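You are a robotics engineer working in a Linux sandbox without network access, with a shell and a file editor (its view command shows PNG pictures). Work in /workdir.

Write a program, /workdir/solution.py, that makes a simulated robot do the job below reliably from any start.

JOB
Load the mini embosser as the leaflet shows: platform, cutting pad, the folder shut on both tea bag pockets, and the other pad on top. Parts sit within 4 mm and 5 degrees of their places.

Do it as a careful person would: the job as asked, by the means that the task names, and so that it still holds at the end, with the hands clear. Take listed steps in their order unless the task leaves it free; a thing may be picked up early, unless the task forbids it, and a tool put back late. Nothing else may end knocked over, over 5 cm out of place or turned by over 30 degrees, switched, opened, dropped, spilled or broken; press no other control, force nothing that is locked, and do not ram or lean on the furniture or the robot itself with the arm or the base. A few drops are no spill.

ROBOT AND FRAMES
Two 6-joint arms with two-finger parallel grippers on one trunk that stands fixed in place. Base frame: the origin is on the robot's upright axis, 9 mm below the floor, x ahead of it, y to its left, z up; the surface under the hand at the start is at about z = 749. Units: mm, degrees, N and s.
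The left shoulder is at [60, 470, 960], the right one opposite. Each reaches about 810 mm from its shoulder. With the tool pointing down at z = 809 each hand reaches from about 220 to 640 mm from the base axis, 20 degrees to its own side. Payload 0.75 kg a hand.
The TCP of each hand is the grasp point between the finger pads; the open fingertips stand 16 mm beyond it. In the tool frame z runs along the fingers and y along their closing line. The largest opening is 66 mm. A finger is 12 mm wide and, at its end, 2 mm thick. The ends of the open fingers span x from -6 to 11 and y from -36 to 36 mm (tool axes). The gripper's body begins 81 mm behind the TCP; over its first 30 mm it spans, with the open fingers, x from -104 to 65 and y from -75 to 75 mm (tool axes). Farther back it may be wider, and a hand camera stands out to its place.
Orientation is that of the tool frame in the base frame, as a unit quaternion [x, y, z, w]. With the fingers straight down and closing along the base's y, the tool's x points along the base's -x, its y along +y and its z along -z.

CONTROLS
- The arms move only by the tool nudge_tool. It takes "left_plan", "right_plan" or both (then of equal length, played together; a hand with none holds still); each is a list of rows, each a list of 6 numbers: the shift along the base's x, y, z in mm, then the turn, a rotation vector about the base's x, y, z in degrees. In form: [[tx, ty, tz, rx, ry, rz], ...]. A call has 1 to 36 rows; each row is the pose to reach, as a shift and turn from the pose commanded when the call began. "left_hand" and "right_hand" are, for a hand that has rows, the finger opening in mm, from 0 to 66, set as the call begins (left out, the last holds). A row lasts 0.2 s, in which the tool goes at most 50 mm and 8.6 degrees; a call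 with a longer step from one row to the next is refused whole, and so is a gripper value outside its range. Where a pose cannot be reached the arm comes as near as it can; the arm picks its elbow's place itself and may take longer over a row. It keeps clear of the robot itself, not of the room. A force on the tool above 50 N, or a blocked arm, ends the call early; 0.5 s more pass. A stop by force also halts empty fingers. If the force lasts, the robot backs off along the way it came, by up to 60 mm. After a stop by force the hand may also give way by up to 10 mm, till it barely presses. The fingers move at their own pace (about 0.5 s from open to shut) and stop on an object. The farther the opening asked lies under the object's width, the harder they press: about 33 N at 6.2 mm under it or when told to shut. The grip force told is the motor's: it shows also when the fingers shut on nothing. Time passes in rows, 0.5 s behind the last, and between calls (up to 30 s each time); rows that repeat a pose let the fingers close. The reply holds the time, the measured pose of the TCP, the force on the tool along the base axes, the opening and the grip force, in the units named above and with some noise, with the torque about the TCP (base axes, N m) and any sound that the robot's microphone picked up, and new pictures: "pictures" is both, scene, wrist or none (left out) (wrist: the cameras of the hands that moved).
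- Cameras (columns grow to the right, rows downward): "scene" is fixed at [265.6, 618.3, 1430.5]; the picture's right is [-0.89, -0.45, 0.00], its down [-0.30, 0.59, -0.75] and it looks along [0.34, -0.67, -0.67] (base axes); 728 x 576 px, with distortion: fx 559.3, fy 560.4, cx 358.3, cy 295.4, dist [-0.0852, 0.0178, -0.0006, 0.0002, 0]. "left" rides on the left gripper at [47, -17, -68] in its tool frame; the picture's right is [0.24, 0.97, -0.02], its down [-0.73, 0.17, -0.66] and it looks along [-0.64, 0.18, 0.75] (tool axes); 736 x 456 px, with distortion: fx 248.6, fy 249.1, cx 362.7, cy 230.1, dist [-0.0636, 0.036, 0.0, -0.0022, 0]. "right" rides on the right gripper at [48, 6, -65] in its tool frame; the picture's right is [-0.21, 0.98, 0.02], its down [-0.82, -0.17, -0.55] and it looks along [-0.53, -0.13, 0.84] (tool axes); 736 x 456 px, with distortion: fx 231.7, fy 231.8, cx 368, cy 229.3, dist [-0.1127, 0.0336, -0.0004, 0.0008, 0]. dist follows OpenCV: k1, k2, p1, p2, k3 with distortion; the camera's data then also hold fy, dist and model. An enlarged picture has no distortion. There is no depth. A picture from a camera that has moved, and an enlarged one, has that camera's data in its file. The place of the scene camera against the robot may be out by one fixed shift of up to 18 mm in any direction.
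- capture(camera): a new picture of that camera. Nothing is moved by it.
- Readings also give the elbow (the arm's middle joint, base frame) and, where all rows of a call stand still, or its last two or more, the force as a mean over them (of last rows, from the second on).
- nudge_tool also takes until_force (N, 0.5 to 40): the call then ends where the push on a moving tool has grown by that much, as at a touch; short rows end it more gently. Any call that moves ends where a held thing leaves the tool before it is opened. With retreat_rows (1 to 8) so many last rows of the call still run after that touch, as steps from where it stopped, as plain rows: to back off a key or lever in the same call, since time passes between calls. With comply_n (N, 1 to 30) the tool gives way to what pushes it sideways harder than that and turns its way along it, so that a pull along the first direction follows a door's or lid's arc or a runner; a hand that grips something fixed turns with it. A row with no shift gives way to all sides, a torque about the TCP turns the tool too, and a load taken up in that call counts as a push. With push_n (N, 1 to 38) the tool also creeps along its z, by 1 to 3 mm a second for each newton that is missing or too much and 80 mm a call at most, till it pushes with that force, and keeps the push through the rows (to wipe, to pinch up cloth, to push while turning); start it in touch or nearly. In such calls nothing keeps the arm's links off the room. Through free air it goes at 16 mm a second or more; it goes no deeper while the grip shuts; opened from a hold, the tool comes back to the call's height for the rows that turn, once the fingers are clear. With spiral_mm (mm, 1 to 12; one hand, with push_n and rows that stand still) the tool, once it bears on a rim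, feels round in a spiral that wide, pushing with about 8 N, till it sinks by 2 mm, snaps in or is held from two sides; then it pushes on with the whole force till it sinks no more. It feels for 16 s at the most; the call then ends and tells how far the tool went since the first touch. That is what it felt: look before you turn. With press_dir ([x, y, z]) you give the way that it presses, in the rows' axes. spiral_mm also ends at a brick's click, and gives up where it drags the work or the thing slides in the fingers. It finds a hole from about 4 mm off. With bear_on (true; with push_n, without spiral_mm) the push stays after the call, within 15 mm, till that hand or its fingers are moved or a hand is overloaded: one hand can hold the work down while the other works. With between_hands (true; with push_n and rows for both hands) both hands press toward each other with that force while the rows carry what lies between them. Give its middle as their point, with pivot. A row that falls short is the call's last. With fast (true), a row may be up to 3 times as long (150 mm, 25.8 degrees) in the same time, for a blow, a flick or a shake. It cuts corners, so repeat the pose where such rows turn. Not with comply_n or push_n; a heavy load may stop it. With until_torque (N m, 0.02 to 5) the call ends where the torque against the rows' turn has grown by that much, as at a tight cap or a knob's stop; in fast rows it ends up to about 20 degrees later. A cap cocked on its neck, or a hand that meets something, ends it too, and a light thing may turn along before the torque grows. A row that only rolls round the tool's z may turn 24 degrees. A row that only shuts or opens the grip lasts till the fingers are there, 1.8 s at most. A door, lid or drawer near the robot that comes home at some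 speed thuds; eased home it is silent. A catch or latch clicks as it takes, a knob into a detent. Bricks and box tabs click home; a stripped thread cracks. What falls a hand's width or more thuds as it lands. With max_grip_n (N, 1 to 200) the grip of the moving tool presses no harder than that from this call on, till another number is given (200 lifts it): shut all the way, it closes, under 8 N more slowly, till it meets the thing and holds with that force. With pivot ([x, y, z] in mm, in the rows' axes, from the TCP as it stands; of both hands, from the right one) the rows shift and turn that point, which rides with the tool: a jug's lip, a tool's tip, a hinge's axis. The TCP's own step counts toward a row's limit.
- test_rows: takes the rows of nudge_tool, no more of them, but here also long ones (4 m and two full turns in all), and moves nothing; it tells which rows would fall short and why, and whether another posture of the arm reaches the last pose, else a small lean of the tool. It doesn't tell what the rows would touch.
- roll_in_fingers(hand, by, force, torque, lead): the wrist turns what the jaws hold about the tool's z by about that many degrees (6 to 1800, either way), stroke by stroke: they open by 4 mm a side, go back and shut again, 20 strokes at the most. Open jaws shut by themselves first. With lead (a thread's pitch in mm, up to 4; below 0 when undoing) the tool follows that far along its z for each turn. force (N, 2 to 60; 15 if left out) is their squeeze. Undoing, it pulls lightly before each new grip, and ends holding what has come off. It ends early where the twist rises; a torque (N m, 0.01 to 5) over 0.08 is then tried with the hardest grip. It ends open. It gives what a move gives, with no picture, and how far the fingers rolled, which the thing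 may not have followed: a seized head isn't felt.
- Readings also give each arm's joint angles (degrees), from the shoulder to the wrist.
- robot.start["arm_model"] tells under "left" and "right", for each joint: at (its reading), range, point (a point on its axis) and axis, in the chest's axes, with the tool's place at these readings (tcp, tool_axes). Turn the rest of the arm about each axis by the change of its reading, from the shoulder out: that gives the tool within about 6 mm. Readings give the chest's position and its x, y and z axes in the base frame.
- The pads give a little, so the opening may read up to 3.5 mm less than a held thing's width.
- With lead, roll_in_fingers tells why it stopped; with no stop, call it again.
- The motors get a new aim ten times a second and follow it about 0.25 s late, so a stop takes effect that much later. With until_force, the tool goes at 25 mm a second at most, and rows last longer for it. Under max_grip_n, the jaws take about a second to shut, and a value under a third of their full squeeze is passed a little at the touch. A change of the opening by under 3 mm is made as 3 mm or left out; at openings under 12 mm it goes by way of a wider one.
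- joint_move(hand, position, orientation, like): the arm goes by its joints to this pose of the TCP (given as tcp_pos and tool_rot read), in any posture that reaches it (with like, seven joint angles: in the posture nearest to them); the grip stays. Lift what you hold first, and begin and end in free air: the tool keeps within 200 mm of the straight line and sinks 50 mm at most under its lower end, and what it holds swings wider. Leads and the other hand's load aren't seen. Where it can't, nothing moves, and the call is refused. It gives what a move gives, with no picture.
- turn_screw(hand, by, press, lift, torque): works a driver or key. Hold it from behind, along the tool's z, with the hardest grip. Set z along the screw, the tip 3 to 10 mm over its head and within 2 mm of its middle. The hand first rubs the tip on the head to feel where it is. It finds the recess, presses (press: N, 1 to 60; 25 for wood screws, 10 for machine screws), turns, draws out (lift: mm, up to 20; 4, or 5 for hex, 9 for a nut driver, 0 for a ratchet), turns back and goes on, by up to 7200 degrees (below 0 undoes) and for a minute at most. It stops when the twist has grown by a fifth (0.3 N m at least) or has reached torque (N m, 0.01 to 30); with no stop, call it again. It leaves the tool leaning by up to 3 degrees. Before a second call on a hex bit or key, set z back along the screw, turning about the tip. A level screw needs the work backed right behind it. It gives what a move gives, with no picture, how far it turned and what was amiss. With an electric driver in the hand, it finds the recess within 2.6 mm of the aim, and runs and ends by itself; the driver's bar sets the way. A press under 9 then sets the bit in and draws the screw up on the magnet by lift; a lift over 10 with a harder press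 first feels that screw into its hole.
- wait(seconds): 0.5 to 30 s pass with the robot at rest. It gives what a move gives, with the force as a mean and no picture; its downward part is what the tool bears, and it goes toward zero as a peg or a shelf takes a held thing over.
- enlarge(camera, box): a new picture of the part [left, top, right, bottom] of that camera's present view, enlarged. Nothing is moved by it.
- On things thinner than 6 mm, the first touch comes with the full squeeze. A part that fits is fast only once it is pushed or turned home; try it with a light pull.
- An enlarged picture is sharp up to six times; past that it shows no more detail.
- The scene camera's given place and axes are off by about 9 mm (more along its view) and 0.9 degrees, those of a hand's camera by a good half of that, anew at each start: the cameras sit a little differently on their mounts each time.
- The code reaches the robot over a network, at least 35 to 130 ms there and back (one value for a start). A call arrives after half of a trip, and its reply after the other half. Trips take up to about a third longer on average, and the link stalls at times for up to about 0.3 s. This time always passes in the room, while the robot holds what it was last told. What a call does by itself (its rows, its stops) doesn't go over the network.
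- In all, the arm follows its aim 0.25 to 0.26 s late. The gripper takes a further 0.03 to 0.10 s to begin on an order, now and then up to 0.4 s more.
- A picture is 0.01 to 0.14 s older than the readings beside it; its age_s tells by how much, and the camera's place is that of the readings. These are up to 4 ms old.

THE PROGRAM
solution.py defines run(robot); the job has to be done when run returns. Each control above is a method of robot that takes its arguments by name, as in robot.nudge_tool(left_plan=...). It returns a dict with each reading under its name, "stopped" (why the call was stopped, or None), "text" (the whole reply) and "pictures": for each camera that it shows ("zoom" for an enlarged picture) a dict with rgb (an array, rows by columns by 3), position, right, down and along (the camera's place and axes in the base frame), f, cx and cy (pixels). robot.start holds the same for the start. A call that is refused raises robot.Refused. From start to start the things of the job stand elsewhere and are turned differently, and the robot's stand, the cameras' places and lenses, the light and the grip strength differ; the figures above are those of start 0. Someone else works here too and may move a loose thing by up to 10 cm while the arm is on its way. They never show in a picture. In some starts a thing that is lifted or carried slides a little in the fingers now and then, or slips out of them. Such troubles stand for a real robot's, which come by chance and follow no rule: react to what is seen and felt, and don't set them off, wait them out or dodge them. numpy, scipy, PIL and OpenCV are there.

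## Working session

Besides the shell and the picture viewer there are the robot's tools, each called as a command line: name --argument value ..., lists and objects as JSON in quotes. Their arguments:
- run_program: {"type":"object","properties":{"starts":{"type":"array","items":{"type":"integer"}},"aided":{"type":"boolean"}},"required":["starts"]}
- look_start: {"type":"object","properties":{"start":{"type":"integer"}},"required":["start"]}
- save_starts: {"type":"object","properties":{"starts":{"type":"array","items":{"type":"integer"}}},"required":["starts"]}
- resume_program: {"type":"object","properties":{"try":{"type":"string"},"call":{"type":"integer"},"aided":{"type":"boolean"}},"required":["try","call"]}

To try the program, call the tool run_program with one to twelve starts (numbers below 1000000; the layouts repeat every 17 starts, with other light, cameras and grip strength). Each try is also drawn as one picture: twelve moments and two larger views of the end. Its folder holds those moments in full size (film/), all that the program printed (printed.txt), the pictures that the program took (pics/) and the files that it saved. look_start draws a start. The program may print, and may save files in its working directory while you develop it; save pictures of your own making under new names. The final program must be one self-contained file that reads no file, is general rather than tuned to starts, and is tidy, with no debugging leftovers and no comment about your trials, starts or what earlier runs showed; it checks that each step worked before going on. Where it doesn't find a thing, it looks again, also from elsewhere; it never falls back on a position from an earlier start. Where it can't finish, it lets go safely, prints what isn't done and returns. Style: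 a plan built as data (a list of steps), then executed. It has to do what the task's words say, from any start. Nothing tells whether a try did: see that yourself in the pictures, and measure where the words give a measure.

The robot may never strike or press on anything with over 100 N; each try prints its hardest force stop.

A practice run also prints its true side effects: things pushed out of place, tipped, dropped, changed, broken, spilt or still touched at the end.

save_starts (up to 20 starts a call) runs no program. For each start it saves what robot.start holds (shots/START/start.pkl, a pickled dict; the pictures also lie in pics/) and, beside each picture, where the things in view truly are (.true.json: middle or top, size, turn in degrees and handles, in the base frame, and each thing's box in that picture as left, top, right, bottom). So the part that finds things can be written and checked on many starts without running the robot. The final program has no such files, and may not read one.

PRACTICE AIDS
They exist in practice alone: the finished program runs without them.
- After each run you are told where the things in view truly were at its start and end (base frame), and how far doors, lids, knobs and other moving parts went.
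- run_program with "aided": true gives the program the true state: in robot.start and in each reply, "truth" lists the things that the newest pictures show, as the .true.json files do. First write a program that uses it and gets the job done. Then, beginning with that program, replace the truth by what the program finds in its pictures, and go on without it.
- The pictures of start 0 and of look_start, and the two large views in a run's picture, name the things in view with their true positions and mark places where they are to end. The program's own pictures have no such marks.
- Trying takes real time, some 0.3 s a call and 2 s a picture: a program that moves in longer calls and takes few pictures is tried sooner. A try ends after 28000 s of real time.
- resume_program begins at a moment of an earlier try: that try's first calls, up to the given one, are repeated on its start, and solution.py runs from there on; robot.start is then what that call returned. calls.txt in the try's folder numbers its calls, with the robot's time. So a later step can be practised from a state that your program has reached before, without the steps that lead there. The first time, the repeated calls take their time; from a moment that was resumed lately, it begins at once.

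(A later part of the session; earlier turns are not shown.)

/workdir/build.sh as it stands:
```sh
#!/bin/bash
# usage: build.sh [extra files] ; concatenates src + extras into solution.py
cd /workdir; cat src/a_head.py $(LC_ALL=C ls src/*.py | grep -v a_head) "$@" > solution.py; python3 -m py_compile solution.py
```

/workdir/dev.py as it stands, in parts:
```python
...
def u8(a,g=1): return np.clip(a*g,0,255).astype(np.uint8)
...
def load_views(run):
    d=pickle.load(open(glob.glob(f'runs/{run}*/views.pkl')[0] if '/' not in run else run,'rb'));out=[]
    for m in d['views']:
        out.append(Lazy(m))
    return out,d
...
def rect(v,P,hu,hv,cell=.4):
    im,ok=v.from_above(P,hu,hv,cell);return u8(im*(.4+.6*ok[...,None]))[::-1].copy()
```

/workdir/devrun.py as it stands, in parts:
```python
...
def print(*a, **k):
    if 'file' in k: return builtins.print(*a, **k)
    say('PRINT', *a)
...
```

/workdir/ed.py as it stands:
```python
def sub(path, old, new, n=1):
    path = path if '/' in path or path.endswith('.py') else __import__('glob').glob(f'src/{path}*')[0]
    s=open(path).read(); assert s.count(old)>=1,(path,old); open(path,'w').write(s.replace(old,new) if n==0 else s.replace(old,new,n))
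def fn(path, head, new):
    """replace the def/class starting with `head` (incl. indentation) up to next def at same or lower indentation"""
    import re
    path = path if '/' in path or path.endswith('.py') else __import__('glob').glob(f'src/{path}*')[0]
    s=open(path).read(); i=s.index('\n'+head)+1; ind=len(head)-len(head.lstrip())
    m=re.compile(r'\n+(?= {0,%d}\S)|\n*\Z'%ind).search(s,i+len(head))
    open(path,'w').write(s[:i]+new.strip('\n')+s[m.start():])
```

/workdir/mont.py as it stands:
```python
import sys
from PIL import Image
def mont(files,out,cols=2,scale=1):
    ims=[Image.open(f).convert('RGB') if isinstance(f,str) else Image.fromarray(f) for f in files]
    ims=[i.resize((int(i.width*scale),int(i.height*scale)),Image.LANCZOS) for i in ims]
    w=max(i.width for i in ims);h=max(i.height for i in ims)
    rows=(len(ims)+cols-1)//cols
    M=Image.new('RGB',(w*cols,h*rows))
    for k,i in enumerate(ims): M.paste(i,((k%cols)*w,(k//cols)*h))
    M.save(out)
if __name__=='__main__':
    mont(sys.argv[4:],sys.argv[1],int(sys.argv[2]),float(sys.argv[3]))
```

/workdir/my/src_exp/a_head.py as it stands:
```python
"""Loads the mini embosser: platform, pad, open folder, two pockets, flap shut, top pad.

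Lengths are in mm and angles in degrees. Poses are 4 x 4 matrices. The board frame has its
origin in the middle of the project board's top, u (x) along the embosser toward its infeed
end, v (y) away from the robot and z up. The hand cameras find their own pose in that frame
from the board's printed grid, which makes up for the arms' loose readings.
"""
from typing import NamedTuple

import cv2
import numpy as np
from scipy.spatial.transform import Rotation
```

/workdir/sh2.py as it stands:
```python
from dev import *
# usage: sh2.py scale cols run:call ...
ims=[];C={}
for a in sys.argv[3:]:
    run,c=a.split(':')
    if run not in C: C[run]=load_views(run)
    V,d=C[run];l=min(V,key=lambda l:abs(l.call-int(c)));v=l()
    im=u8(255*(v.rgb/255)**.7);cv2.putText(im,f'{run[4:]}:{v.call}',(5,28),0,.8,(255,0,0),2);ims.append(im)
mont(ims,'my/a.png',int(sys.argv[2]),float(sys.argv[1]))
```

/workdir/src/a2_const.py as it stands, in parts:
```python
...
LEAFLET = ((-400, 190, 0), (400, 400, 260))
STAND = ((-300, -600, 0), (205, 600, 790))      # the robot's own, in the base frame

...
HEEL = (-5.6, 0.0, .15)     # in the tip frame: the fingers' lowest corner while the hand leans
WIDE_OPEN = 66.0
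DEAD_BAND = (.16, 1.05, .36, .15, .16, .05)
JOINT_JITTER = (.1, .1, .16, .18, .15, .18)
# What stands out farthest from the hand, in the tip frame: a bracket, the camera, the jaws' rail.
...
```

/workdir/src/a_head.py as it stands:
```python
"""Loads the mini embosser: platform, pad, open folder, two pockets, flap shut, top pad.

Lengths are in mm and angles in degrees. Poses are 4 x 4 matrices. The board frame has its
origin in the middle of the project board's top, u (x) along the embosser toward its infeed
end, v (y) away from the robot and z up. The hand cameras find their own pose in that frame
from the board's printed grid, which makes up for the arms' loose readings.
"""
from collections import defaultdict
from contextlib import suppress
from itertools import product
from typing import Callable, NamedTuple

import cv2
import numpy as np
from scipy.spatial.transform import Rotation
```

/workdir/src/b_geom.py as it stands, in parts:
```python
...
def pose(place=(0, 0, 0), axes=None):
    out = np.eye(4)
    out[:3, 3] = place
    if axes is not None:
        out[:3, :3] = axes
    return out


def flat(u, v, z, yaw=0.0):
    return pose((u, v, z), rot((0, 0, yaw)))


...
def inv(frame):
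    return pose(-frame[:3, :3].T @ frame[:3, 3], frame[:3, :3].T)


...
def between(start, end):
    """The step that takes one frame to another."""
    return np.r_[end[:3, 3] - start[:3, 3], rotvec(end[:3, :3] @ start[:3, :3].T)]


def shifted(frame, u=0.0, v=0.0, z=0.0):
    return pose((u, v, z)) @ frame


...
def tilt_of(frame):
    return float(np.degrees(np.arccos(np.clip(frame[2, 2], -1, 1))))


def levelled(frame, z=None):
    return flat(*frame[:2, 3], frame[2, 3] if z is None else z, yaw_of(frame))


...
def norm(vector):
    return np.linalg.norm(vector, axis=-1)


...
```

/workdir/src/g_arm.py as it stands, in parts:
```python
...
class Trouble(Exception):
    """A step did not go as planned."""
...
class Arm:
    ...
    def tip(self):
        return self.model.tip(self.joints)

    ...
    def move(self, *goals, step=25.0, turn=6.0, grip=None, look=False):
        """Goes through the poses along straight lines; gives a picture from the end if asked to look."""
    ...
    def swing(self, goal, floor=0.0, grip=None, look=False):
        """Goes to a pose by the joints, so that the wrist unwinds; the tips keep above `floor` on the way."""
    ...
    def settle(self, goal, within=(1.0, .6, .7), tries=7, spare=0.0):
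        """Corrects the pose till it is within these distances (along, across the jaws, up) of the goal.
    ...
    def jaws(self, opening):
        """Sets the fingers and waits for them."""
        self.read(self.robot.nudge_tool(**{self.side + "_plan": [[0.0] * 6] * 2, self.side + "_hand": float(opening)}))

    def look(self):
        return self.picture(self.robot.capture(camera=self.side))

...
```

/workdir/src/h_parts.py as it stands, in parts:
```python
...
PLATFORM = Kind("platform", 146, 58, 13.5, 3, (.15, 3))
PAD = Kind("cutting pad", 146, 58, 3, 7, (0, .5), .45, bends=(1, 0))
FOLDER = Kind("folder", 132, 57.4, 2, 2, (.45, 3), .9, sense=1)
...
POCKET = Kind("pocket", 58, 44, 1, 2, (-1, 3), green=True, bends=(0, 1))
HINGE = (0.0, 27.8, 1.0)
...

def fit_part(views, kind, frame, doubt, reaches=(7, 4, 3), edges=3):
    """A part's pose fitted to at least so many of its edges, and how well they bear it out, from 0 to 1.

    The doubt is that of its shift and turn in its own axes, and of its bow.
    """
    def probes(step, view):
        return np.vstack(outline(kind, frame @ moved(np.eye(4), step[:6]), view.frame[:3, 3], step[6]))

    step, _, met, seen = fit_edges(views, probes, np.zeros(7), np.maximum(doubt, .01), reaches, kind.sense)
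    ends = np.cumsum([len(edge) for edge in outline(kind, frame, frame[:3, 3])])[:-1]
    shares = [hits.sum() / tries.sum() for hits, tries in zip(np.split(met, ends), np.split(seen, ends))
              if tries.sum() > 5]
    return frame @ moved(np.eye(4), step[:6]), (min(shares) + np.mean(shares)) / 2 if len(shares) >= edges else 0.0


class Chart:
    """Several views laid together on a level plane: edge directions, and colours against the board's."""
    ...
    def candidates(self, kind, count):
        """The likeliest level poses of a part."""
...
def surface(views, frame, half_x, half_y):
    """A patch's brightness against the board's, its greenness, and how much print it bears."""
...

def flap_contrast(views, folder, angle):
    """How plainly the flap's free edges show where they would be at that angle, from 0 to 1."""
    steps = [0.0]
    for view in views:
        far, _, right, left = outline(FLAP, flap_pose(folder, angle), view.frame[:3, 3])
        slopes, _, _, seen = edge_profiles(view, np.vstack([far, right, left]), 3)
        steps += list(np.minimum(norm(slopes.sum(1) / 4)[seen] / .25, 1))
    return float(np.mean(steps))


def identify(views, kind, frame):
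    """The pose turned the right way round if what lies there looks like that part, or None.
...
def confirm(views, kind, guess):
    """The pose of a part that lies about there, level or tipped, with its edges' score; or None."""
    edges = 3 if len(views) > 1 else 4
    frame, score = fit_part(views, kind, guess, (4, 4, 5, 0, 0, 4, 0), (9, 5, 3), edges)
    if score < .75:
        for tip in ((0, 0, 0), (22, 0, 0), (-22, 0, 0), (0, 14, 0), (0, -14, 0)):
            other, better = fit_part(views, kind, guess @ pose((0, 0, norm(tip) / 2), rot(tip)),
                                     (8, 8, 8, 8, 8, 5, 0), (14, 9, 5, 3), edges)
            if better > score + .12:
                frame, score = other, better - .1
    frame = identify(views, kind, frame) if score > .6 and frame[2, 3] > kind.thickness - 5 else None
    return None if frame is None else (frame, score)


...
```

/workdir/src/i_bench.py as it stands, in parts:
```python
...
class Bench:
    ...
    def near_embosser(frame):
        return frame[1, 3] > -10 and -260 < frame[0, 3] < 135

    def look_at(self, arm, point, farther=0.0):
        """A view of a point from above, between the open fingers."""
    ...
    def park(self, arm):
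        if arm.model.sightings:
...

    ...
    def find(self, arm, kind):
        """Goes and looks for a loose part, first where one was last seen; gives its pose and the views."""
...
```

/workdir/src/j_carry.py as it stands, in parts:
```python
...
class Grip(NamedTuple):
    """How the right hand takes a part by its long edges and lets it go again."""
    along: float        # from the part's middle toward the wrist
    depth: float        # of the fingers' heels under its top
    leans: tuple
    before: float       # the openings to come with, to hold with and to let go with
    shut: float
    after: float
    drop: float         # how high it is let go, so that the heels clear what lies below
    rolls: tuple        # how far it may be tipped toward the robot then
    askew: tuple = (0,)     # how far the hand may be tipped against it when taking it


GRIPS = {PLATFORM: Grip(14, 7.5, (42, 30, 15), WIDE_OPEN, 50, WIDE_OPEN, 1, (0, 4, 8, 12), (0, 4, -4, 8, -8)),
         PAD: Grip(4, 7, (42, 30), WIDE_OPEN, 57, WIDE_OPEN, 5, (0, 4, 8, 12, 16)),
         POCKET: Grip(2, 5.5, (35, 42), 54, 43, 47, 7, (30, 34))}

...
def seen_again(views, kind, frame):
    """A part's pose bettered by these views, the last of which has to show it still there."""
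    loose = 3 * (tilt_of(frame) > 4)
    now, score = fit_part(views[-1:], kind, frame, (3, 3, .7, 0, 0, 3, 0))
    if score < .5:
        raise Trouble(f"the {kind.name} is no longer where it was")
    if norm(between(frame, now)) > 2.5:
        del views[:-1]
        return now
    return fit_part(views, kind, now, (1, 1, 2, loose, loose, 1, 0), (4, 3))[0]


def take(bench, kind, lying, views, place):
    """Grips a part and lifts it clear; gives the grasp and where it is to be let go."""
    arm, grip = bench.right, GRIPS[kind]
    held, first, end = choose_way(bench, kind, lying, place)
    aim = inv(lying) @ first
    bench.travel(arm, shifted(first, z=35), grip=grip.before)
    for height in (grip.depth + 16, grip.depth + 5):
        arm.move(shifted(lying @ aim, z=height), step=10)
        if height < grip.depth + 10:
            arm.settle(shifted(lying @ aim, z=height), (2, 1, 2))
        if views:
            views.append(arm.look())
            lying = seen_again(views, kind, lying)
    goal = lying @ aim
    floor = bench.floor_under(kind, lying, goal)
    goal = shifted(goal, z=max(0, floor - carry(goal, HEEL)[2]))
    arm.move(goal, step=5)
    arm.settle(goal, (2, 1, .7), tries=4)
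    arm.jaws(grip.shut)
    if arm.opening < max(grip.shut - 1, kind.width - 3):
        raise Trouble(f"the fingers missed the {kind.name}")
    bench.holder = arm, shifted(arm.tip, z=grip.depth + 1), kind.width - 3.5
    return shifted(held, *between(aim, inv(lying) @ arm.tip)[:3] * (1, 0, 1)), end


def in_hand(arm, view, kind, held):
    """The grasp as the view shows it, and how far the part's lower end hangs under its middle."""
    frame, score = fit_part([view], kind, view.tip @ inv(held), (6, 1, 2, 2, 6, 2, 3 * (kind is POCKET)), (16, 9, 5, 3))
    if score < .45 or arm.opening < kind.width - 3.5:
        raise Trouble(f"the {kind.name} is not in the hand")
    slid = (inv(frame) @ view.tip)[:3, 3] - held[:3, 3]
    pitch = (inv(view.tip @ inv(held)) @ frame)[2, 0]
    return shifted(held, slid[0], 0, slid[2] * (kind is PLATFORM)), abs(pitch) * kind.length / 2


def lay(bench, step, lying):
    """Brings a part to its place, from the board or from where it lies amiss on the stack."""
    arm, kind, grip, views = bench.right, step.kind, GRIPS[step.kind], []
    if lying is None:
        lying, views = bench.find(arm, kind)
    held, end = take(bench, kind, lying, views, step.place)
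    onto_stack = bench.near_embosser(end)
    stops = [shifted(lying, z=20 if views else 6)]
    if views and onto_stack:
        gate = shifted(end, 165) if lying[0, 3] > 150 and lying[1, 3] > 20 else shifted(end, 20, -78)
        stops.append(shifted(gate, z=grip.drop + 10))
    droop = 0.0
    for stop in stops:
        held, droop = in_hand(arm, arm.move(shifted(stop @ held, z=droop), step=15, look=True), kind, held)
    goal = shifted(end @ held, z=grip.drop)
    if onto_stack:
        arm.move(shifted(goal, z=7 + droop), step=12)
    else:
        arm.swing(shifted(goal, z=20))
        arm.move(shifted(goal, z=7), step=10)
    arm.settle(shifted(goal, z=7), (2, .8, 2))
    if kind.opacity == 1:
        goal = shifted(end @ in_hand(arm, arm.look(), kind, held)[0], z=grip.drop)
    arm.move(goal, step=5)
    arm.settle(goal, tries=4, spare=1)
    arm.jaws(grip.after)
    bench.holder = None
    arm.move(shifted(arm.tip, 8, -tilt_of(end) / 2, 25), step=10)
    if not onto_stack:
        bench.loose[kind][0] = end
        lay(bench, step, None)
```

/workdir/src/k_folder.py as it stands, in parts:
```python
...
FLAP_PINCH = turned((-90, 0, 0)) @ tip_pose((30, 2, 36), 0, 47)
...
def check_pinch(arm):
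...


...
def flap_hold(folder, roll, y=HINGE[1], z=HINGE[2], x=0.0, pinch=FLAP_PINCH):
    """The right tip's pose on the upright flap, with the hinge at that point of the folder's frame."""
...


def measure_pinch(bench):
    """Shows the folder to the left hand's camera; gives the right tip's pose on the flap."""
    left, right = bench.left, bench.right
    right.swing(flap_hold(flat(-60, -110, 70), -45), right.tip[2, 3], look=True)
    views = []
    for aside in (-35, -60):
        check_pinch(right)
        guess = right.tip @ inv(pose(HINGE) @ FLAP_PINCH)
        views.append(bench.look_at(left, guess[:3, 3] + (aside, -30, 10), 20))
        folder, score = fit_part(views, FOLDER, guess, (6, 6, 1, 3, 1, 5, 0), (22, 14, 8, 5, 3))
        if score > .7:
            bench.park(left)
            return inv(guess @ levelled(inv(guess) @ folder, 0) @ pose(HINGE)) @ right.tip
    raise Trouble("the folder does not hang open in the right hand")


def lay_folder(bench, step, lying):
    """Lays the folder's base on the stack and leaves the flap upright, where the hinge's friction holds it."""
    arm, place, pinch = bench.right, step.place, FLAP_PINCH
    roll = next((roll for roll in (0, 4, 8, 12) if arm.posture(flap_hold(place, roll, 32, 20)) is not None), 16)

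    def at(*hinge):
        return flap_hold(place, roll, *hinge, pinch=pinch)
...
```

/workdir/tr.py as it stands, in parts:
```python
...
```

```bash
cd /workdir && python3 - <<'EOF'
from ed import *
sub('a2_const','(205, 600, 790)','(175, 600, 833)')
EOF
cat > t1.py <<'EOF'
from dev import *
V,d=load_views('034_start1')
for c in (38,63,81,92):
    v=[l for l in V if l.call==c][0]()
    for lev in (3,12):
        for g in Chart([v],(220,-100,lev),(110,110)).candidates(PAD,4):
            f,s=fit_part([v],PAD,g,(4,4,5,0,0,4,0),(9,5,3),4);r=confirm([v],PAD,g)
            print(c,lev,g[:2,3],f[:3,3],round(s,2),None if r is None else (r[0][:3,3],round(tilt_of(r[0])),round(r[1],2)))
EOF
python3 t1.py | sed 's/np.float64//g; s/array//; s/  */ /g'
```

```text
38 3 [ 236. -102.] [235.95 -99.33 4.12] 0.37 (([219.86, -99.77, 13.32]), 2, (0.82))
38 3 [ 212. -102.] [219.92 -99.64 13.1 ] 0.96 (([219.92, -99.64, 13.1 ]), 0, (0.96))
38 3 [ 194. -102.] [ 192.57 -100.2 11.96] 0.76 (([ 192.57, -100.2 , 11.96]), 0, (0.76))
38 3 [ 254. -100.] [248.9 -99.11 13.5 ] 0.89 (([248.9 , -99.11, 13.5 ]), 0, (0.89))
38 12 [ 220. -100.] [219.95 -99.64 13.12] 0.96 (([219.95, -99.64, 13.12]), 0, (0.96))
38 12 [ 248. -100.] [248.89 -99.1 13.54] 0.89 (([248.89, -99.1 , 13.54]), 0, (0.89))
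38 12 [ 200. -100.] [ 200.86 -100.17 10.91] 0.78 (([ 200.86, -100.17, 10.91]), 0, (0.78))
38 12 [ 182. -100.] [ 183.02 -100.4 11.69] 0.31 (([189.11, -99.56, 38.34]), 13, (0.6))
63 3 [ 236. -100.] [236.03 -99.34 4.2 ] 0.51 (([247.8 , -97.29, 13.67]), 3, (0.79))
63 3 [ 214. -100.] [220.9 -97.56 12.43] 0.8 (([220.9 , -97.56, 12.43]), 0, (0.8))
63 3 [ 194. -100.] [192.71 -97.89 11.65] 0.8 (([192.71, -97.89, 11.65]), 0, (0.8))
63 3 [256. -98.] [249.13 -97.18 13.45] 0.87 (([249.13, -97.18, 13.45]), 0, (0.87))
63 12 [220. -98.] [220.9 -97.55 12.48] 0.8 (([220.9 , -97.55, 12.48]), 0, (0.8))
63 12 [248. -98.] [249.07 -97.18 13.55] 0.88 (([249.07, -97.18, 13.55]), 0, (0.88))
63 12 [200. -98.] [200.86 -97.89 10.67] 0.84 (([200.86, -97.89, 10.67]), 0, (0.84))
63 12 [182. -98.] [182.84 -97.97 11.13] 0.37 (([177.99, -98.09, 9.25]), 3, (0.67))
81 3 [238. -98.] [240.24 -96.92 12.57] 0.9 (([240.24, -96.92, 12.57]), 0, (0.9))
81 3 [204. -98.] [199.89 -97.04 12.58] 0.8 (([199.89, -97.04, 12.58]), 0, (0.8))
81 3 [ 254. -100.] [247.81 -96.9 12.65] 0.9 (([247.81, -96.9 , 12.65]), 0, (0.9))
81 3 [140. -84.] [141.92 -83.69 4.74] 0.59 None
81 12 [220. -98.] [220.56 -96.85 14.16] 1.0 (([220.56, -96.85, 14.16]), 0, (1.0))
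81 12 [248. -98.] [247.81 -96.9 12.71] 0.91 (([247.81, -96.9 , 12.71]), 0, (0.91))
81 12 [200. -98.] [199.88 -97.04 12.62] 0.8 (([199.88, -97.04, 12.62]), 0, (0.8))
81 12 [138. -80.] [137.15 -79.18 12.72] 0.65 (([137.15, -79.18, 12.72]), 0, (0.65))
92 3 [226. -98.] [220.44 -96.76 13.98] 0.88 (([220.44, -96.76, 13.98]), 0, (0.88))
92 3 [244. -98.] [247.83 -96.78 12.38] 0.9 (([247.83, -96.78, 12.38]), 0, (0.9))
92 3 [ 204. -100.] [200.26 -97.03 11.59] 0.8 (([200.26, -97.03, 11.59]), 0, (0.8))
92 3 [ 184. -100.] [192.48 -97.1 11.54] 0.53 None
92 12 [220. -98.] [220.43 -96.76 14.02] 0.86 (([220.43, -96.76, 14.02]), 0, (0.86))
92 12 [248. -96.] [247.84 -96.78 12.42] 0.88 (([247.84, -96.78, 12.42]), 0, (0.88))
92 12 [200. -98.] [200.26 -97.03 11.61] 0.8 (([200.26, -97.03, 11.61]), 0, (0.8))
92 12 [184. -96.] [183.78 -97.17 11.52] 0.37 (([192.5 , -97.1 , 11.28]), 1, (0.66))
```

```bash
cd /workdir && python3 - <<'EOF'
from ed import *
sub('h_parts','''def flap_contrast(''','''def end_contrast(views, kind, frame):
    """The step in colour across the less distinct of a part's two ends."""
    steps = []
    for way in (frame, frame @ flat(0, 0, 0, 180)):
        inner, outer = (surface(views, way @ pose((kind.length / 2 + side, 0, 0)), 3, kind.width / 2 - 8) for side in (-5, 5))
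        steps.append(norm((inner - outer)[:2]))
    return np.nan_to_num(steps, nan=1.0).min()


def flap_contrast(''')
sub('h_parts','''    frame = identify(views, kind, frame) if score > .6 and frame[2, 3] > kind.thickness - 5 else None
''','''    score *= min(end_contrast(views, kind, frame) / .15, 1)
    frame = identify(views, kind, frame) if score > .6 and frame[2, 3] > kind.thickness - 5 else None
''')
EOF
cat > t1.py <<'EOF'
from dev import *
V,d=load_views('034_start1')
for c in (38,63,81,92):
    v=[l for l in V if l.call==c][0]();o=[]
    for lev in (3,12):
        for g in Chart([v],(220,-100,lev),(110,110)).candidates(PAD,4):
            f,s=fit_part([v],PAD,g,(4,4,5,0,0,4,0),(9,5,3),4)
            if s>.6:o.append(f'{f[0,3]:.0f}:{s:.2f}/{end_contrast([v],PAD,f):.2f}')
    print(c,*o)
EOF
python3 t1.py; cat t_search.py
```

```text
38 220:0.96/0.29 193:0.76/0.01 249:0.89/0.33 220:0.96/0.29 249:0.89/0.33 201:0.78/0.00
63 221:0.80/0.28 193:0.80/0.01 249:0.87/0.30 221:0.80/0.28 249:0.88/0.30 201:0.84/0.01
81 240:0.90/0.17 200:0.80/0.01 248:0.90/0.37 221:1.00/0.28 248:0.91/0.37 200:0.80/0.01 137:0.65/0.00
92 220:0.88/0.30 248:0.90/0.38 200:0.80/0.00 220:0.86/0.30 248:0.88/0.38 200:0.80/0.00
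from dev import *
for run in sys.argv[1:]:
    V,d=load_views(run);print(run)
    for side,kinds,mid,half in (('left',(FOLDER,),(-200,-50,13),(160,140)),('right',(PLATFORM,PAD,POCKET),(110,0,12),(270,200))):
        vs=[l() for l in V if l.side==side][1:7]
        if not vs: continue
        T=[t for v in vs[::-1] for t in truths(v.truth,d)]
        for k in kinds:
            t=time.time();F=search(vs,k,mid,half,4)
            for f in F:
                P=min([p for kk,p,_ in T if kk is k],key=lambda p:norm(p[:3,3]-f[:3,3]))
                print('  ',k.name,f[:3,3],between(P,f),round(fit_part(vs,k,f,np.zeros(7),(3,))[1],2),round(time.time()-t,1))
```

```bash
cd /workdir && cat > t2.py <<'EOF'
from dev import *
V,d=load_views('034_start1');ims=[]
for c in (63,81):
    v=[l for l in V if l.call==c][0]();ims.append(rect(v,flat(235,-98,13),120,45,.35))
    print([round(float(surface([v],flat(u,-98,13),3,21)[0]),2) for u in range(140,335,6)])
mont([u8(255*(i/255)**.7) for i in ims],'my/a.png',2,1)
EOF
python3 t2.py
```

```text
[0.03, 0.04, 0.3, 0.3, 0.26, 0.52, 0.52, 0.29, 0.32, 0.32, 0.3, 0.29, 0.26, 0.26, 0.26, 0.24, 0.24, 0.23, 0.22, 0.2, 0.19, 0.31, 0.43, 0.15, 0.16, 0.16, -0.1, -0.24, -0.34, -0.37, -0.4, -0.02, -0.09]
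[0.08, 0.19, 0.35, 0.33, 0.28, 0.56, 0.32, 0.21, 0.23, 0.24, 0.25, 0.23, 0.24, 0.23, 0.22, 0.22, 0.21, 0.2, 0.21, 0.19, 0.17, 0.31, 0.36, 0.13, 0.14, 0.14, -0.35, -0.48, -0.63, -0.75, -0.64, 0.07, 0.17]
```

View /workdir/my/a.png

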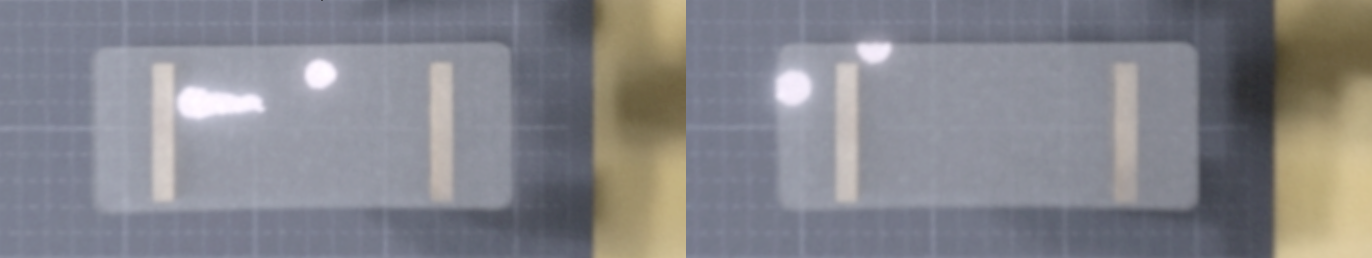

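```bash
cd /workdir && python3 - <<'EOF'
from ed import *
sub('h_parts','''"""The step in colour across the less distinct of a part's two ends."""''','''"""By how much a part is brighter or greener than what lies beyond the less distinct of its ends."""''')
sub('h_parts','steps.append(norm((inner - outer)[:2]))','steps.append((inner - outer)[:2].max())')
sub('h_parts','def fit_part(views, kind, frame, doubt, reaches=(7, 4, 3), edges=3):','def fit_part(views, kind, frame, doubt, reaches=(7, 4, 3), edges=3, bow=0.0):')
sub('h_parts','view.frame[:3, 3], step[6]))','view.frame[:3, 3], bow + step[6]))')
sub('h_parts','(4, 4, 5, 0, 0, 4, 0), (9, 5, 3), edges','(4, 4, 5, 0, 0, 4, 1), (9, 5, 3), edges')
sub('h_parts','(8, 8, 8, 8, 8, 5, 0)','(8, 8, 8, 8, 8, 5, 1)')
sub('j_carry','(3, 3, .7, 0, 0, 3, 0)','(3, 3, .7, 0, 0, 3, 1)')
sub('j_carry','(1, 1, 2, loose, loose, 1, 0)','(1, 1, 2, loose, loose, 1, 1)')
sub('g_arm','''    def look(self):''','''    def ease_shut(self, opening):
        """Closes to just this opening: the jaws drop what remains of a step, so the last one is their least."""
        for _ in range(4):
            self.jaws(opening + LEAST_JAW_STEP)
            if abs(self.opening - opening - LEAST_JAW_STEP) < .5:
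                break
            self.jaws(opening + 2 * LEAST_JAW_STEP + 1)
        self.jaws(opening)

    def look(self):''')
sub('a2_const','WIDE_OPEN = 66.0\n','WIDE_OPEN = 66.0\nLEAST_JAW_STEP = 3.0\n')
sub('j_carry','''    arm.jaws(grip.shut)
    if arm.opening < max(grip.shut - 1, kind.width - 3):
        raise Trouble(f"the fingers missed the {kind.name}")
''','''    if kind is PLATFORM:
        arm.jaws(grip.shut)
    else:
        arm.ease_shut(grip.shut)
    check_grip(arm, kind)
''')
sub('j_carry','''def take(''','''def check_grip(arm, kind):
    grip = GRIPS[kind]
    if arm.opening < max(grip.shut - .6, kind.width - 3) or abs(arm.squeeze) < grip.force:
        raise Trouble(f"the fingers do not hold the {kind.name}")


def take(''')
sub('j_carry','''    drop: float  ''','''    force: float        # the least squeeze that shows it held
    sag: float          # of its ends, when it hangs in the fingers
    drop: float  ''')
sub('j_carry','WIDE_OPEN, 50, WIDE_OPEN, 1,','WIDE_OPEN, 50, WIDE_OPEN, 10, 0, 1,')
sub('j_carry','WIDE_OPEN, 57, WIDE_OPEN, 5,','WIDE_OPEN, 57, WIDE_OPEN, .8, 10, 5,')
sub('j_carry','54, 43, 47, 7,','54, 43, 47, 0, 0, 7,')
fn('j_carry','def in_hand(','''
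def in_hand(arm, view, kind, held):
    """The grasp as the view shows it, and how far the part's lower end hangs under its middle."""
    check_grip(arm, kind)
    sag, guess = GRIPS[kind].sag, view.tip @ inv(held)
    frame, score = max((fit_part([view], kind, guess, (5, .5, 1, 1.5, 5, 1.5, 3), reaches, bow=sag)
                        for reaches in ((7, 4, 3), (18, 10, 5, 3))), key=lambda fit: fit[1])
    slid = (inv(frame) @ view.tip)[:3, 3] - held[:3, 3]
    if score < .6 or abs(slid[2]) > 7:
        if kind is POCKET:
            raise Trouble("the pocket is not in the hand")
        return held, sag
    droop = abs((inv(guess) @ frame)[2, 0]) * kind.length / 2
    return shifted(held, slid[0], 0, slid[2] * (kind is PLATFORM)), sag + droop
''')
fn('j_carry','def lay(','''
def lay(bench, step, lying):
    """Brings a part to its place, from the board or from where it lies amiss on the stack."""
    arm, kind, grip, views = bench.right, step.kind, GRIPS[step.kind], []
    if lying is None:
        lying, views = bench.find(arm, kind)
    held, end = take(bench, kind, lying, views, step.place)
    onto_stack, stops, droop = bench.near_embosser(end), [], 0.0
    if views:
        stops.append(shifted(lying, z=20 + grip.sag))
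    if views and onto_stack:
        gate = shifted(end, 165) if lying[0, 3] > 150 and lying[1, 3] > 20 else shifted(end, 25, -85)
        stops.append(shifted(gate, z=grip.drop + 8))
    for stop in stops:
        held, droop = in_hand(arm, arm.move(shifted(stop @ held, z=droop), step=15, look=True), kind, held)
    goal = shifted(end @ held, z=grip.drop)
    if not views:
        arm.move(shifted(arm.tip, z=6 + grip.sag), step=6)
    elif onto_stack:
        arm.move(shifted(goal, 8, z=7 + droop), step=12)
    else:
        arm.swing(shifted(goal, z=20))
    arm.move(shifted(goal, z=7), step=10)
    arm.settle(shifted(goal, z=7), (2, .8, 2), tries=4)
    if kind.opacity == 1:
        goal = shifted(end @ in_hand(arm, arm.look(), kind, held)[0], z=grip.drop)
    check_grip(arm, kind)
    arm.move(goal, step=5)
    arm.settle(goal, tries=4, spare=1)
    arm.jaws(grip.after)
    bench.holder = None
    arm.move(shifted(arm.tip, 8, -tilt_of(end) / 2, 25), step=10)
    if not onto_stack:
        bench.loose[kind][0] = end
        lay(bench, step, None)
''')
fn('k_folder','def measure_pinch(','''
def measure_pinch(bench):
    """Shows the folder to the left hand's camera; gives the right tip's pose on the flap."""
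    left, right = bench.left, bench.right
    shown = flap_hold(flat(-60, -100, 80), -45)
    left.move(shifted(left.tip, -70, z=40))
    if norm(between(right.tip, shown)[3:]) > 45:
        right.move(shifted(right.tip, 50, z=150 - right.tip[2, 3]))
        right.swing(shifted(shown, z=45))
    right.move(shown, look=True)
    views = []
    for aside in (0, -20):
        check_pinch(right)
        guess = right.tip @ inv(pose(HINGE) @ FLAP_PINCH)
        views.append(bench.look_at(left, guess[:3, 3] + (aside / 2, aside - 10, 0), 20))
        folder, score = fit_part(views, FOLDER, guess, (6, 6, 1, 3, 1, 5, 0), (22, 14, 8, 5, 3))
        if score > .7:
            left.move(shifted(left.tip, -100, z=30))
            bench.park(left)
            return inv(guess @ levelled(inv(guess) @ folder, 0) @ pose(HINGE)) @ right.tip
    raise Trouble("the folder does not hang open in the right hand")
''')
EOF
./build.sh devlog.py devrun.py; cat > lg.sh <<'EOF'
#!/bin/bash
# lg.sh RUN [from-pattern]
for d in runs/$1_start*; do echo "== ${d#runs/}"; sed -n "/${2:-.}/,\$p" $d/dev.txt | grep -v "checkpoint\|cpu" | grep -v "${3:-zzzz}" | sed 's/  */ /g; s/\. / /g; s/\.\]/]/g; s/\[ /[/g; s/ \]/]/g; s/\.0 / /g; s/ t0//g; s/cutting //g; s/ end .*//; s/TRUE/T/g' | cut -c1-140; done
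EOF
chmod +x lg.sh
```

```text
(no output)
```

run_program --starts '[5,1,0]' --aided true

```text
start 5: the program ran to its end; ended at 337 s after 135 calls; force stops 1, the hardest at 50 N; side effects: none; picture: runs/035_start5/film.png
truly, at the start (base frame, mm): mini platform middle [443.0, -326.0, 750.0], turned -95.0 degrees; mini cutting pad middle [364.0, -317.0, 754.0], turned -93.0 degrees; mini embossing folder middle [259.0, 142.0, 756.0], turned -92.0 degrees; small tea bag pocket middle [260.0, -18.0, 753.0], turned -87.0 degrees; small tea bag pocket middle [257.0, -133.0, 753.0], turned -95.0 degrees; mini cutting pad middle [261.0, -314.0, 754.0], turned -91.0 degrees; mini crank middle [425.0, -7.0, 809.0], turned to -0.0 degrees (shut 0.0, open 360.0); mini folder flap middle [316.0, 140.0, 756.0], turned to 180.0 degrees (shut 0.0, open 180.0); mini embosser middle [445.0, -37.0, 792.0], turned -92.0 degrees; mini roller middle [445.0, -14.0, 762.0], turned to -0.0 degrees (shut 0.0, open 360.0); grey project board middle [368.0, -97.0, 743.0], turned -92.0 degrees; leaflet middle [664.0, -143.0, 863.0], turned -90.0 degrees
truly, at the end (base frame, mm): mini platform middle [451.0, -117.0, 780.0], turned -89.0 degrees; mini cutting pad middle [450.0, -118.0, 788.0], turned -90.0 degrees; mini embossing folder middle [310.0, 23.0, 744.0], turned -88.0 degrees; small tea bag pocket middle [289.0, -2.0, 763.0], turned -88.0 degrees; small tea bag pocket middle [255.0, -114.0, 753.0], turned -81.0 degrees; mini cutting pad middle [261.0, -314.0, 754.0], turned -91.0 degrees; grey project board middle [368.0, -97.0, 743.0], turned -92.0 degrees; mini folder flap middle [310.0, 23.0, 747.0], turned to -0.0 degrees (shut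 0.0, open 180.0); mini crank middle [428.0, -11.0, 808.0], turned to -7.2 degrees (shut 0.0, open 360.0); mini embosser middle [450.0, -40.0, 792.0], turned -89.0 degrees; leaflet middle [664.0, -143.0, 863.0], turned -90.0 degrees
truly, parts that move: mini crank turns from 0 (shut) to 360 (open) degrees: -0 at the start, -7.8 to -0 on the way, -7.2 at the end; mini folder flap turns from 0 (shut) to 180 (open) degrees: 180 at the start, -0 to 180 on the way, -0 at the end; mini roller turns from 0 (shut) to 360 (open) degrees: -0 at the start, -7.8 to -0 on the way, -7.2 at the end

start 1: the program ran to its end; ended at 411 s after 202 calls; force stops 0; side effects: none; picture: runs/035_start1/film.png
truly, at the start (base frame, mm): mini platform middle [488.0, -397.0, 752.0], turned -93.0 degrees; mini cutting pad middle [387.0, -361.0, 757.0], turned -94.0 degrees; mini embossing folder middle [292.0, 102.0, 758.0], turned -89.0 degrees; small tea bag pocket middle [291.0, -60.0, 756.0], turned -88.0 degrees; small tea bag pocket middle [284.0, -175.0, 756.0], turned -96.0 degrees; mini cutting pad middle [284.0, -355.0, 757.0], turned -92.0 degrees; mini crank middle [455.0, -53.0, 811.0], turned to -0.0 degrees (shut 0.0, open 360.0); mini folder flap middle [349.0, 103.0, 758.0], turned to 180.0 degrees (shut 0.0, open 180.0); mini embosser middle [475.0, -83.0, 794.0], turned -93.0 degrees; mini roller middle [476.0, -61.0, 764.0], turned to -0.0 degrees (shut 0.0, open 360.0); grey project board middle [396.0, -141.0, 745.0], turned -93.0 degrees; leaflet middle [700.0, -87.0, 866.0], turned -103.0 degrees
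truly, at the end (base frame, mm): mini platform middle [470.0, -160.0, 782.0], turned -93.0 degrees; mini cutting pad middle [470.0, -160.0, 790.0], turned -93.0 degrees; mini embossing folder middle [467.0, -163.0, 793.0], turned -93.0 degrees; small tea bag pocket middle [291.0, -60.0, 756.0], turned -88.0 degrees; small tea bag pocket middle [288.0, -161.0, 756.0], turned -107.0 degrees; mini cutting pad middle [284.0, -355.0, 757.0], turned -92.0 degrees; mini folder flap middle [467.0, -163.0, 796.0], turned to -0.0 degrees (shut 0.0, open 180.0); grey project board middle [396.0, -141.0, 745.0], turned -93.0 degrees; mini crank middle [455.0, -53.0, 811.0], turned to -0.2 degrees (shut 0.0, open 360.0); mini embosser middle [475.0, -83.0, 794.0], turned -93.0 degrees; mini roller middle [476.0, -60.0, 764.0], turned to -0.2 degrees (shut 0.0, open 360.0)
truly, parts that move: mini crank turns from 0 (shut) to 360 (open) degrees: -0 at the start, -0.2 to -0 on the way, -0.2 at the end; mini folder flap turns from 0 (shut) to 180 (open) degrees: 180 at the start, -0 to 180 on the way, -0 at the end; mini roller turns from 0 (shut) to 360 (open) degrees: -0 at the start, -0.2 to -0 on the way, -0.2 at the end

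start 0: the program ran to its end; ended at 429 s after 214 calls; force stops 0; side effects: none; picture: runs/035_start0/film.png
truly, at the start (base frame, mm): mini platform middle [603.0, -328.0, 768.0], turned 96.0 degrees; mini cutting pad middle [505.0, -263.0, 772.0], turned -89.0 degrees; mini embossing folder middle [374.0, 188.0, 774.0], turned 93.0 degrees; small tea bag pocket middle [384.0, 29.0, 771.0], turned -83.0 degrees; small tea bag pocket middle [387.0, -86.0, 771.0], turned -91.0 degrees; mini cutting pad middle [402.0, -266.0, 772.0], turned -88.0 degrees; mini folder flap middle [317.0, 185.0, 774.0], turned to 180.0 degrees (shut 0.0, open 180.0); mini crank middle [548.0, 50.0, 827.0], turned to -0.0 degrees (shut 0.0, open 360.0); grey project board middle [496.0, -43.0, 761.0], turned -88.0 degrees; mini embosser middle [570.0, 21.0, 810.0], turned -88.0 degrees; mini roller middle [569.0, 44.0, 780.0], turned to -0.0 degrees (shut 0.0, open 360.0)
truly, at the end (base frame, mm): mini platform middle [571.0, -56.0, 798.0], turned -89.0 degrees; mini cutting pad middle [571.0, -57.0, 806.0], turned -88.0 degrees; mini embossing folder middle [570.0, -55.0, 808.0], turned -90.0 degrees; small tea bag pocket middle [383.0, 33.0, 771.0], turned -84.0 degrees; small tea bag pocket middle [387.0, -86.0, 771.0], turned -91.0 degrees; mini cutting pad middle [402.0, -266.0, 772.0], turned -88.0 degrees; mini folder flap middle [601.0, -55.0, 839.0], turned to 91.3 degrees (shut 0.0, open 180.0); grey project board middle [496.0, -43.0, 761.0], turned -88.0 degrees; mini embosser middle [570.0, 21.0, 810.0], turned -88.0 degrees
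truly, parts that move: mini folder flap turns from 0 (shut) to 180 (open) degrees: 180 at the start, 91 to 180 on the way, 91.3 at the end; mini crank turns from 0 (shut) to 360 (open) degrees: -0 at the start, -0.1 to -0 on the way, -0.1 at the end; mini roller turns from 0 (shut) to 360 (open) degrees: -0 at the start, -0.1 to -0 on the way, -0.1 at the end
```

```bash
cd /workdir && ./lg.sh 035 "CHECK platform"
```

```text
== 035_start0
[63] CHECK platform (20, 63) [14.3 74.7 43.7] -0.1 T[16 75 37] -1 
[73] took pad [220.6 3.2 11.1] -1.1 T[220 1 11] -1 open 57.7 2.5 held [0.57 0 -4.74]
[74] hand [1 0 0] droop 11.4 [219.5 2.5 39.1] -1 T[220 0 34] -1 
[75] hand [0.1 0 0] droop 10.2 [40.9 -9.7 72.4] -0.2 T[42 -10 67] 0 
[84] CHECK pad (63, 84) [15.5 74.5 46.7] 0 T[17 74 45] 0 
[93] pinch left 1.2 T[-224 -169 66] t 180.0
[93] scooped [-235.3 -116.7 14.4] -178.2 -> [-224.5 -117.4 79.6] -176.3 t25 T[-224 -113 79] -175 t25 
[95] pinch left 1.2 T[-57 -79 89] t 180.0
[101] pinch right 0.9 [-56.5 -80.5 92.7] -90.2 t80 T[-57 -79 89] t 179.5
[109] pinch right 0.9 [-60.8 -49.1 99.5] -0.1 t45 T[-65 -49 99] t 180.0
[112] measured [4.2 1.4 -0 -0 -0 -1.5] [-64.7 -51.4 98.5] 0.9 t45 T[-65 -49 99] t 180.0
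[114] pinch right 0.9 [28.5 17.6 124.9] 0.1 t94 T[25 17 125] t 179.6
[120] pinch right 0.9 [17.9 103.1 88.6] 0.3 t94 T[15 103 89] t 96.9
[123] CHECK folder (84, 123) [14 75 48.7] -1.5 T[15 74 47] -2 T[16 105 78] t 91.3 
[137] took pocket [-75.1 -110.1 8.9] 4.8 T[-77 -109 13] 4 t2 open 42.8 0.2 held [-2.01 0 -2.88]
[138] PRINT the inner pocket in the folder: the pocket is not in the hand
[147] CHECK pocket (123, 147) None T[39 -110 10] -3 T[16 105 78] t 91.3 
[159] took pocket [-75.3 -110.8 8.6] 3.5 T[-77 -109 13] 4 t3 open 43 0.6 held [-3.67 0 -1.86]
[160] PRINT the inner pocket in the folder: the pocket is not in the hand
[169] CHECK pocket (123, 169) None T[39 -110 10] -3 T[16 105 78] t 91.3 
[182] took pocket [-76.5 -110.5 8.7] 3.7 T[-77 -109 11] 3 t7 open 43 0.2 held [-2.86 0 -1.35]
[183] PRINT the inner pocket in the folder: the pocket is not in the hand
[192] CHECK pocket (123, 192) None T[39 -110 10] -3 T[16 105 78] t 91.3 
[203] took pocket [-76.7 -110.6 8.9] 3.4 T[-78 -110 12] 3 t2 open 43 0.1 held [-2.9 0 -2.9]
[204] PRINT the inner pocket in the folder: the pocket is not in the hand
[213] CHECK pocket (123, 213) None T[39 -110 10] -3 T[16 105 78] t 91.3 
[213] PRINT Stopped, as it did not work in several attempts Not done: the inner pocket in the folder; the outer pocket in the folder; the fo
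== 035_start1
[31] CHECK platform (20, 31) None T[194 123 7] -1 
[43] took platform [194 123.5 14.2] -0.8 T[194 124 7] -1 open 57.7 31.9 held [8.87 0 -6.22]
[44] hand [1.7 0 -1.1] droop 0.1 [193.9 122 34.7] -0.7 T[196 120 27] 0 t8 
[45] hand [0.4 0 0.1] droop 0.2 [178.7 76.6 54.2] -0.3 T[181 76 46] 0 t8 
[51] hand [1.9 0 0] droop 0.5 [13.6 75.5 52] -0.2 T[18 75 44] 0 t8 
[60] CHECK platform (20, 60) [18.2 75.4 43.8] -0.2 T[19 75 37] -1 
[65] took platform [18.2 75.4 43.8] -0.2 T[18 76 37] -1 open 57 32.9 held [9.53 0 -4.27]
[68] hand [-0.1 0 0.9] droop 0.4 [15.5 75.4 52.7] 0.2 T[15 75 47] 0 
[74] CHECK platform (20, 74) [14.5 74.7 43.8] 0.1 T[15 75 37] 0 
[86] !! stopped in row 2 (right hand): the held thing left the tool; the commanded pose is now the measured one []
[86] PRINT a pad on the platform: the fingers do not hold the pad
[93] CHECK pad (74, 93) None T[220 7 12] -2 
[107] PRINT a pad on the platform: the fingers do not hold the pad
[114] CHECK pad (74, 114) None T[220 9 12] -2 
[124] took pad [219.5 9.6 11.8] -1.5 T[219 7 11] -2 open 58 3 held [-0.41 0 -3.88]
[125] hand [1.3 0 0] droop 11.9 [218.4 9.7 40.2] -1.3 T[219 8 36] -2 
[126] hand [-0 0 0] droop 11.9 [40.7 -10 72.6] -0.3 T[41 -10 68] -1 
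[135] CHECK pad (74, 135) [12.5 74.5 46.7] 0 T[15 75 45] 0 
[144] pinch left 1 T[-230 -60 82] t 180.0
[144] scooped [-237.2 -116.9 14.4] 4.3 -> [-228 -115.2 75.3] 6.1 t25 T[-228 -117 74] 5 t25 
[145] pinch left 1 T[-82 -91 115] t 180.0
[151] pinch right 1 [-83 -90.3 117.6] -0.5 t65 T[-82 -91 115] t 180.0
[155] pinch right 1 [-60.4 -49.6 99.7] -0.4 t45 T[-59 -51 98] t 180.0
[159] measured [-0.5 3.9 -0 0 0 0.4] [-60 -52.9 97.8] -0.7 t45 T[-59 -51 98] t 180.0
[161] pinch right 1 [24.2 15.8 124.3] -0.1 t89 T[25 15 122] t 180.0
[168] pinch right 1 [13.7 106.2 91.7] 0.1 t90 T[15 106 89] t 101.6
[171] CHECK folder (135, 171) [12.5 73 48.7] -3.7 T[13 72 48] -3 T[15 107 77] t 99.8 
[175] pinch right 1 [12.8 104.3 77.8] -4.1 t90 T[14 104 77] t 29.4
[179] pinch right 1 [15.4 105.3 84.3] 0.2 t90 T[17 105 84] t 29.5
[181] !! None ['heard: thud']
[182] CHECK folder (135, 182) [17.5 72.5 48.7] 0.8 T[18 72 48] 0 T[18 72 51] t -0 
[186] PRINT the open folder on the pad: the right hand does not hold the folder
[192] CHECK folder (135, 192) [18 72.5 48.7] 0.8 T[18 72 48] 0 T[18 72 51] t -0 
[195] PRINT the open folder on the pad: the right hand does not hold the folder
[201] CHECK folder (135, 201) [17.5 72.5 48.7] 0.8 T[18 72 48] 0 T[18 72 51] t -0 
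[201] PRINT Stopped, as it did not work in several attempts Not done: the open folder on the pad; the inner pocket in the folder; the outer 
== 035_start5
[38] CHECK platform (19, 38) [14.4 75 43.7] 0 T[14 76 37] 0 
[49] took pad [220.5 3.2 11.1] -1 T[220 3 11] -1 open 57.9 2.3 held [-0.48 0 -3.44]
[50] hand [0.5 0 0] droop 11.4 [220.3 4.1 40.9] -1.1 T[220 5 36] -1 t1 
[51] hand [0.1 0 0] droop 10.3 [41 -10.7 71.4] 0.1 T[41 -12 67] 0 t1 
[64] CHECK pad (38, 64) [15 76 46.7] -0.8 T[14 75 45] 0 
[73] pinch left 1 T[-225 -62 80] t 180.0
[73] scooped [-235.2 -115 14.2] -0 -> [-225.9 -115 73.9] 1.3 t25 T[-226 -118 73] 2 t25 
[75] pinch left 1 T[-85 -90 112] t 180.0
[80] pinch right 1 [-83.9 -89.3 115.7] -0 t66 T[-85 -91 113] t 179.0
[84] pinch right 1 [-60.9 -50.9 100.6] 0 t45 T[-61 -54 98] t 180.0
[86] pinch right 1 [-60.9 -50.9 100.6] 0 t45 T[-61 -54 98] t 180.0
[87] PRINT the open folder on the pad: the folder does not hang open in the right hand
[96] CHECK folder (64, 96) None T[-119 -65 1] 2 
[104] !! stopped in row 2 (left hand): the force on the tool passed its limit at 50 N (the readings are from after the stop); the commanded 
[104] PRINT the open folder on the pad: the left arm was stopped: stopped in row 2 (left hand): the force on the tool passed its limit at 50
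[112] CHECK folder (64, 112) None T[-119 -65 1] 2 
[115] !! None ['heard: thud']
[116] PRINT the open folder on the pad: the folder is no longer where it was
[123] CHECK folder (64, 123) None T[-118 -62 1] 4 
[128] PRINT the open folder on the pad: the left arm cannot reach [-160 -38 73]
[134] CHECK folder (64, 134) [24 90.5 48.7] 2.3 T[-118 -62 1] 4 
[134] PRINT Stopped, as it did not work in several attempts Not done: the open folder on the pad; the inner pocket in the folder; the outer 
```

```bash
cd /workdir
cat > t1.py <<'EOF'
from dev import *
V,d=load_views('035_start1')
print([(c,r['right_opening'],r['right_grip_force']) for c,n,r in d['replies'] if (81<=c<=87 or 100<=c<=108 or 120<=c<=124) and 'right_opening' in r])
V,d=load_views('035_start0')
print([(c,r['right_opening'],r['right_grip_force']) for c,n,r in d['replies'] if (130<=c<=139) and 'right_opening' in r])
EOF
python3 t1.py; head -8 runs/035_start1/dev.txt | cut -c1-170; python3 tr.py 035_start0 124 140 pocket; python3 sh2.py .9 2 035_start0:130 035_start0:138 035_start1:45 035_start5:86
```

```text
[(81, 65.9, 0.0), (82, 65.9, 0.0), (84, 65.9, 0.1), (85, 60.1, 0.4), (86, 58.0, 0.0), (87, 65.9, 0.0), (100, 65.9, 0.2), (101, 65.9, 0.0), (103, 65.9, 0.0), (104, 65.9, 0.0), (105, 65.9, 0.1), (106, 60.1, 0.1), (107, 57.8, 0.0), (108, 65.9, 0.1), (121, 65.9, 0.0), (122, 65.9, 0.0), (123, 59.9, 0.0), (124, 58.0, 3.0)]
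[(131, 53.6, 0.0), (132, 53.6, 0.2), (133, 53.6, 0.1), (134, 53.6, 0.0), (135, 53.6, 0.0), (136, 45.8, 0.0), (137, 42.8, 0.2), (138, 42.8, 0.1), (139, 42.8, 0.5)]
[24] PRINT the platform on the embosser's bed: the platform is no longer where it was
[31] CHECK platform (20, 31) None TRUE[194. 123.   7.] -1.0 t0   
[43] took platform [194.  123.5  14.2] -0.8 t0 TRUE[194. 124.   7.] -1.0 t0  open 57.7 31.9 held [ 8.87  0.   -6.22] end [15.  75.  43.7] 0.0 t0
[44]  hand [ 1.7  0.  -1.1] droop 0.1 [193.9 122.   34.7] -0.7 t0 TRUE[196. 120.  27.] 0.0 t8 
[45]  hand [0.4 0.  0.1] droop 0.2 [178.7  76.6  54.2] -0.3 t0 TRUE[181.  76.  46.] 0.0 t8 
[51]  hand [1.9 0.  0. ] droop 0.5 [13.6 75.5 52. ] -0.2 t0 TRUE[18. 75. 44.] 0.0 t8 
[60] CHECK platform (20, 60) [18.2 75.4 43.8] -0.2 t0 TRUE[19. 75. 37.] -1.0 t0   
[65] took platform [18.2 75.4 43.8] -0.2 t0 TRUE[18. 76. 37.] -1.0 t0  open 57.0 32.9 held [ 9.53  0.   -4.27] end [15.  75.  43.7] 0.0 t0
124 pocket [-76,-109,10] 5 0  | pocket [39,-110,10] -3 0  ; 137 pocket [-77,-109,13] 4 2  ; 138 pocket [-77,-109,31] 4 5  ; 139 pocket [-77,-110,33] 4 5  ; 140 pocket [-76,-110,18] 4 5  ; 
```

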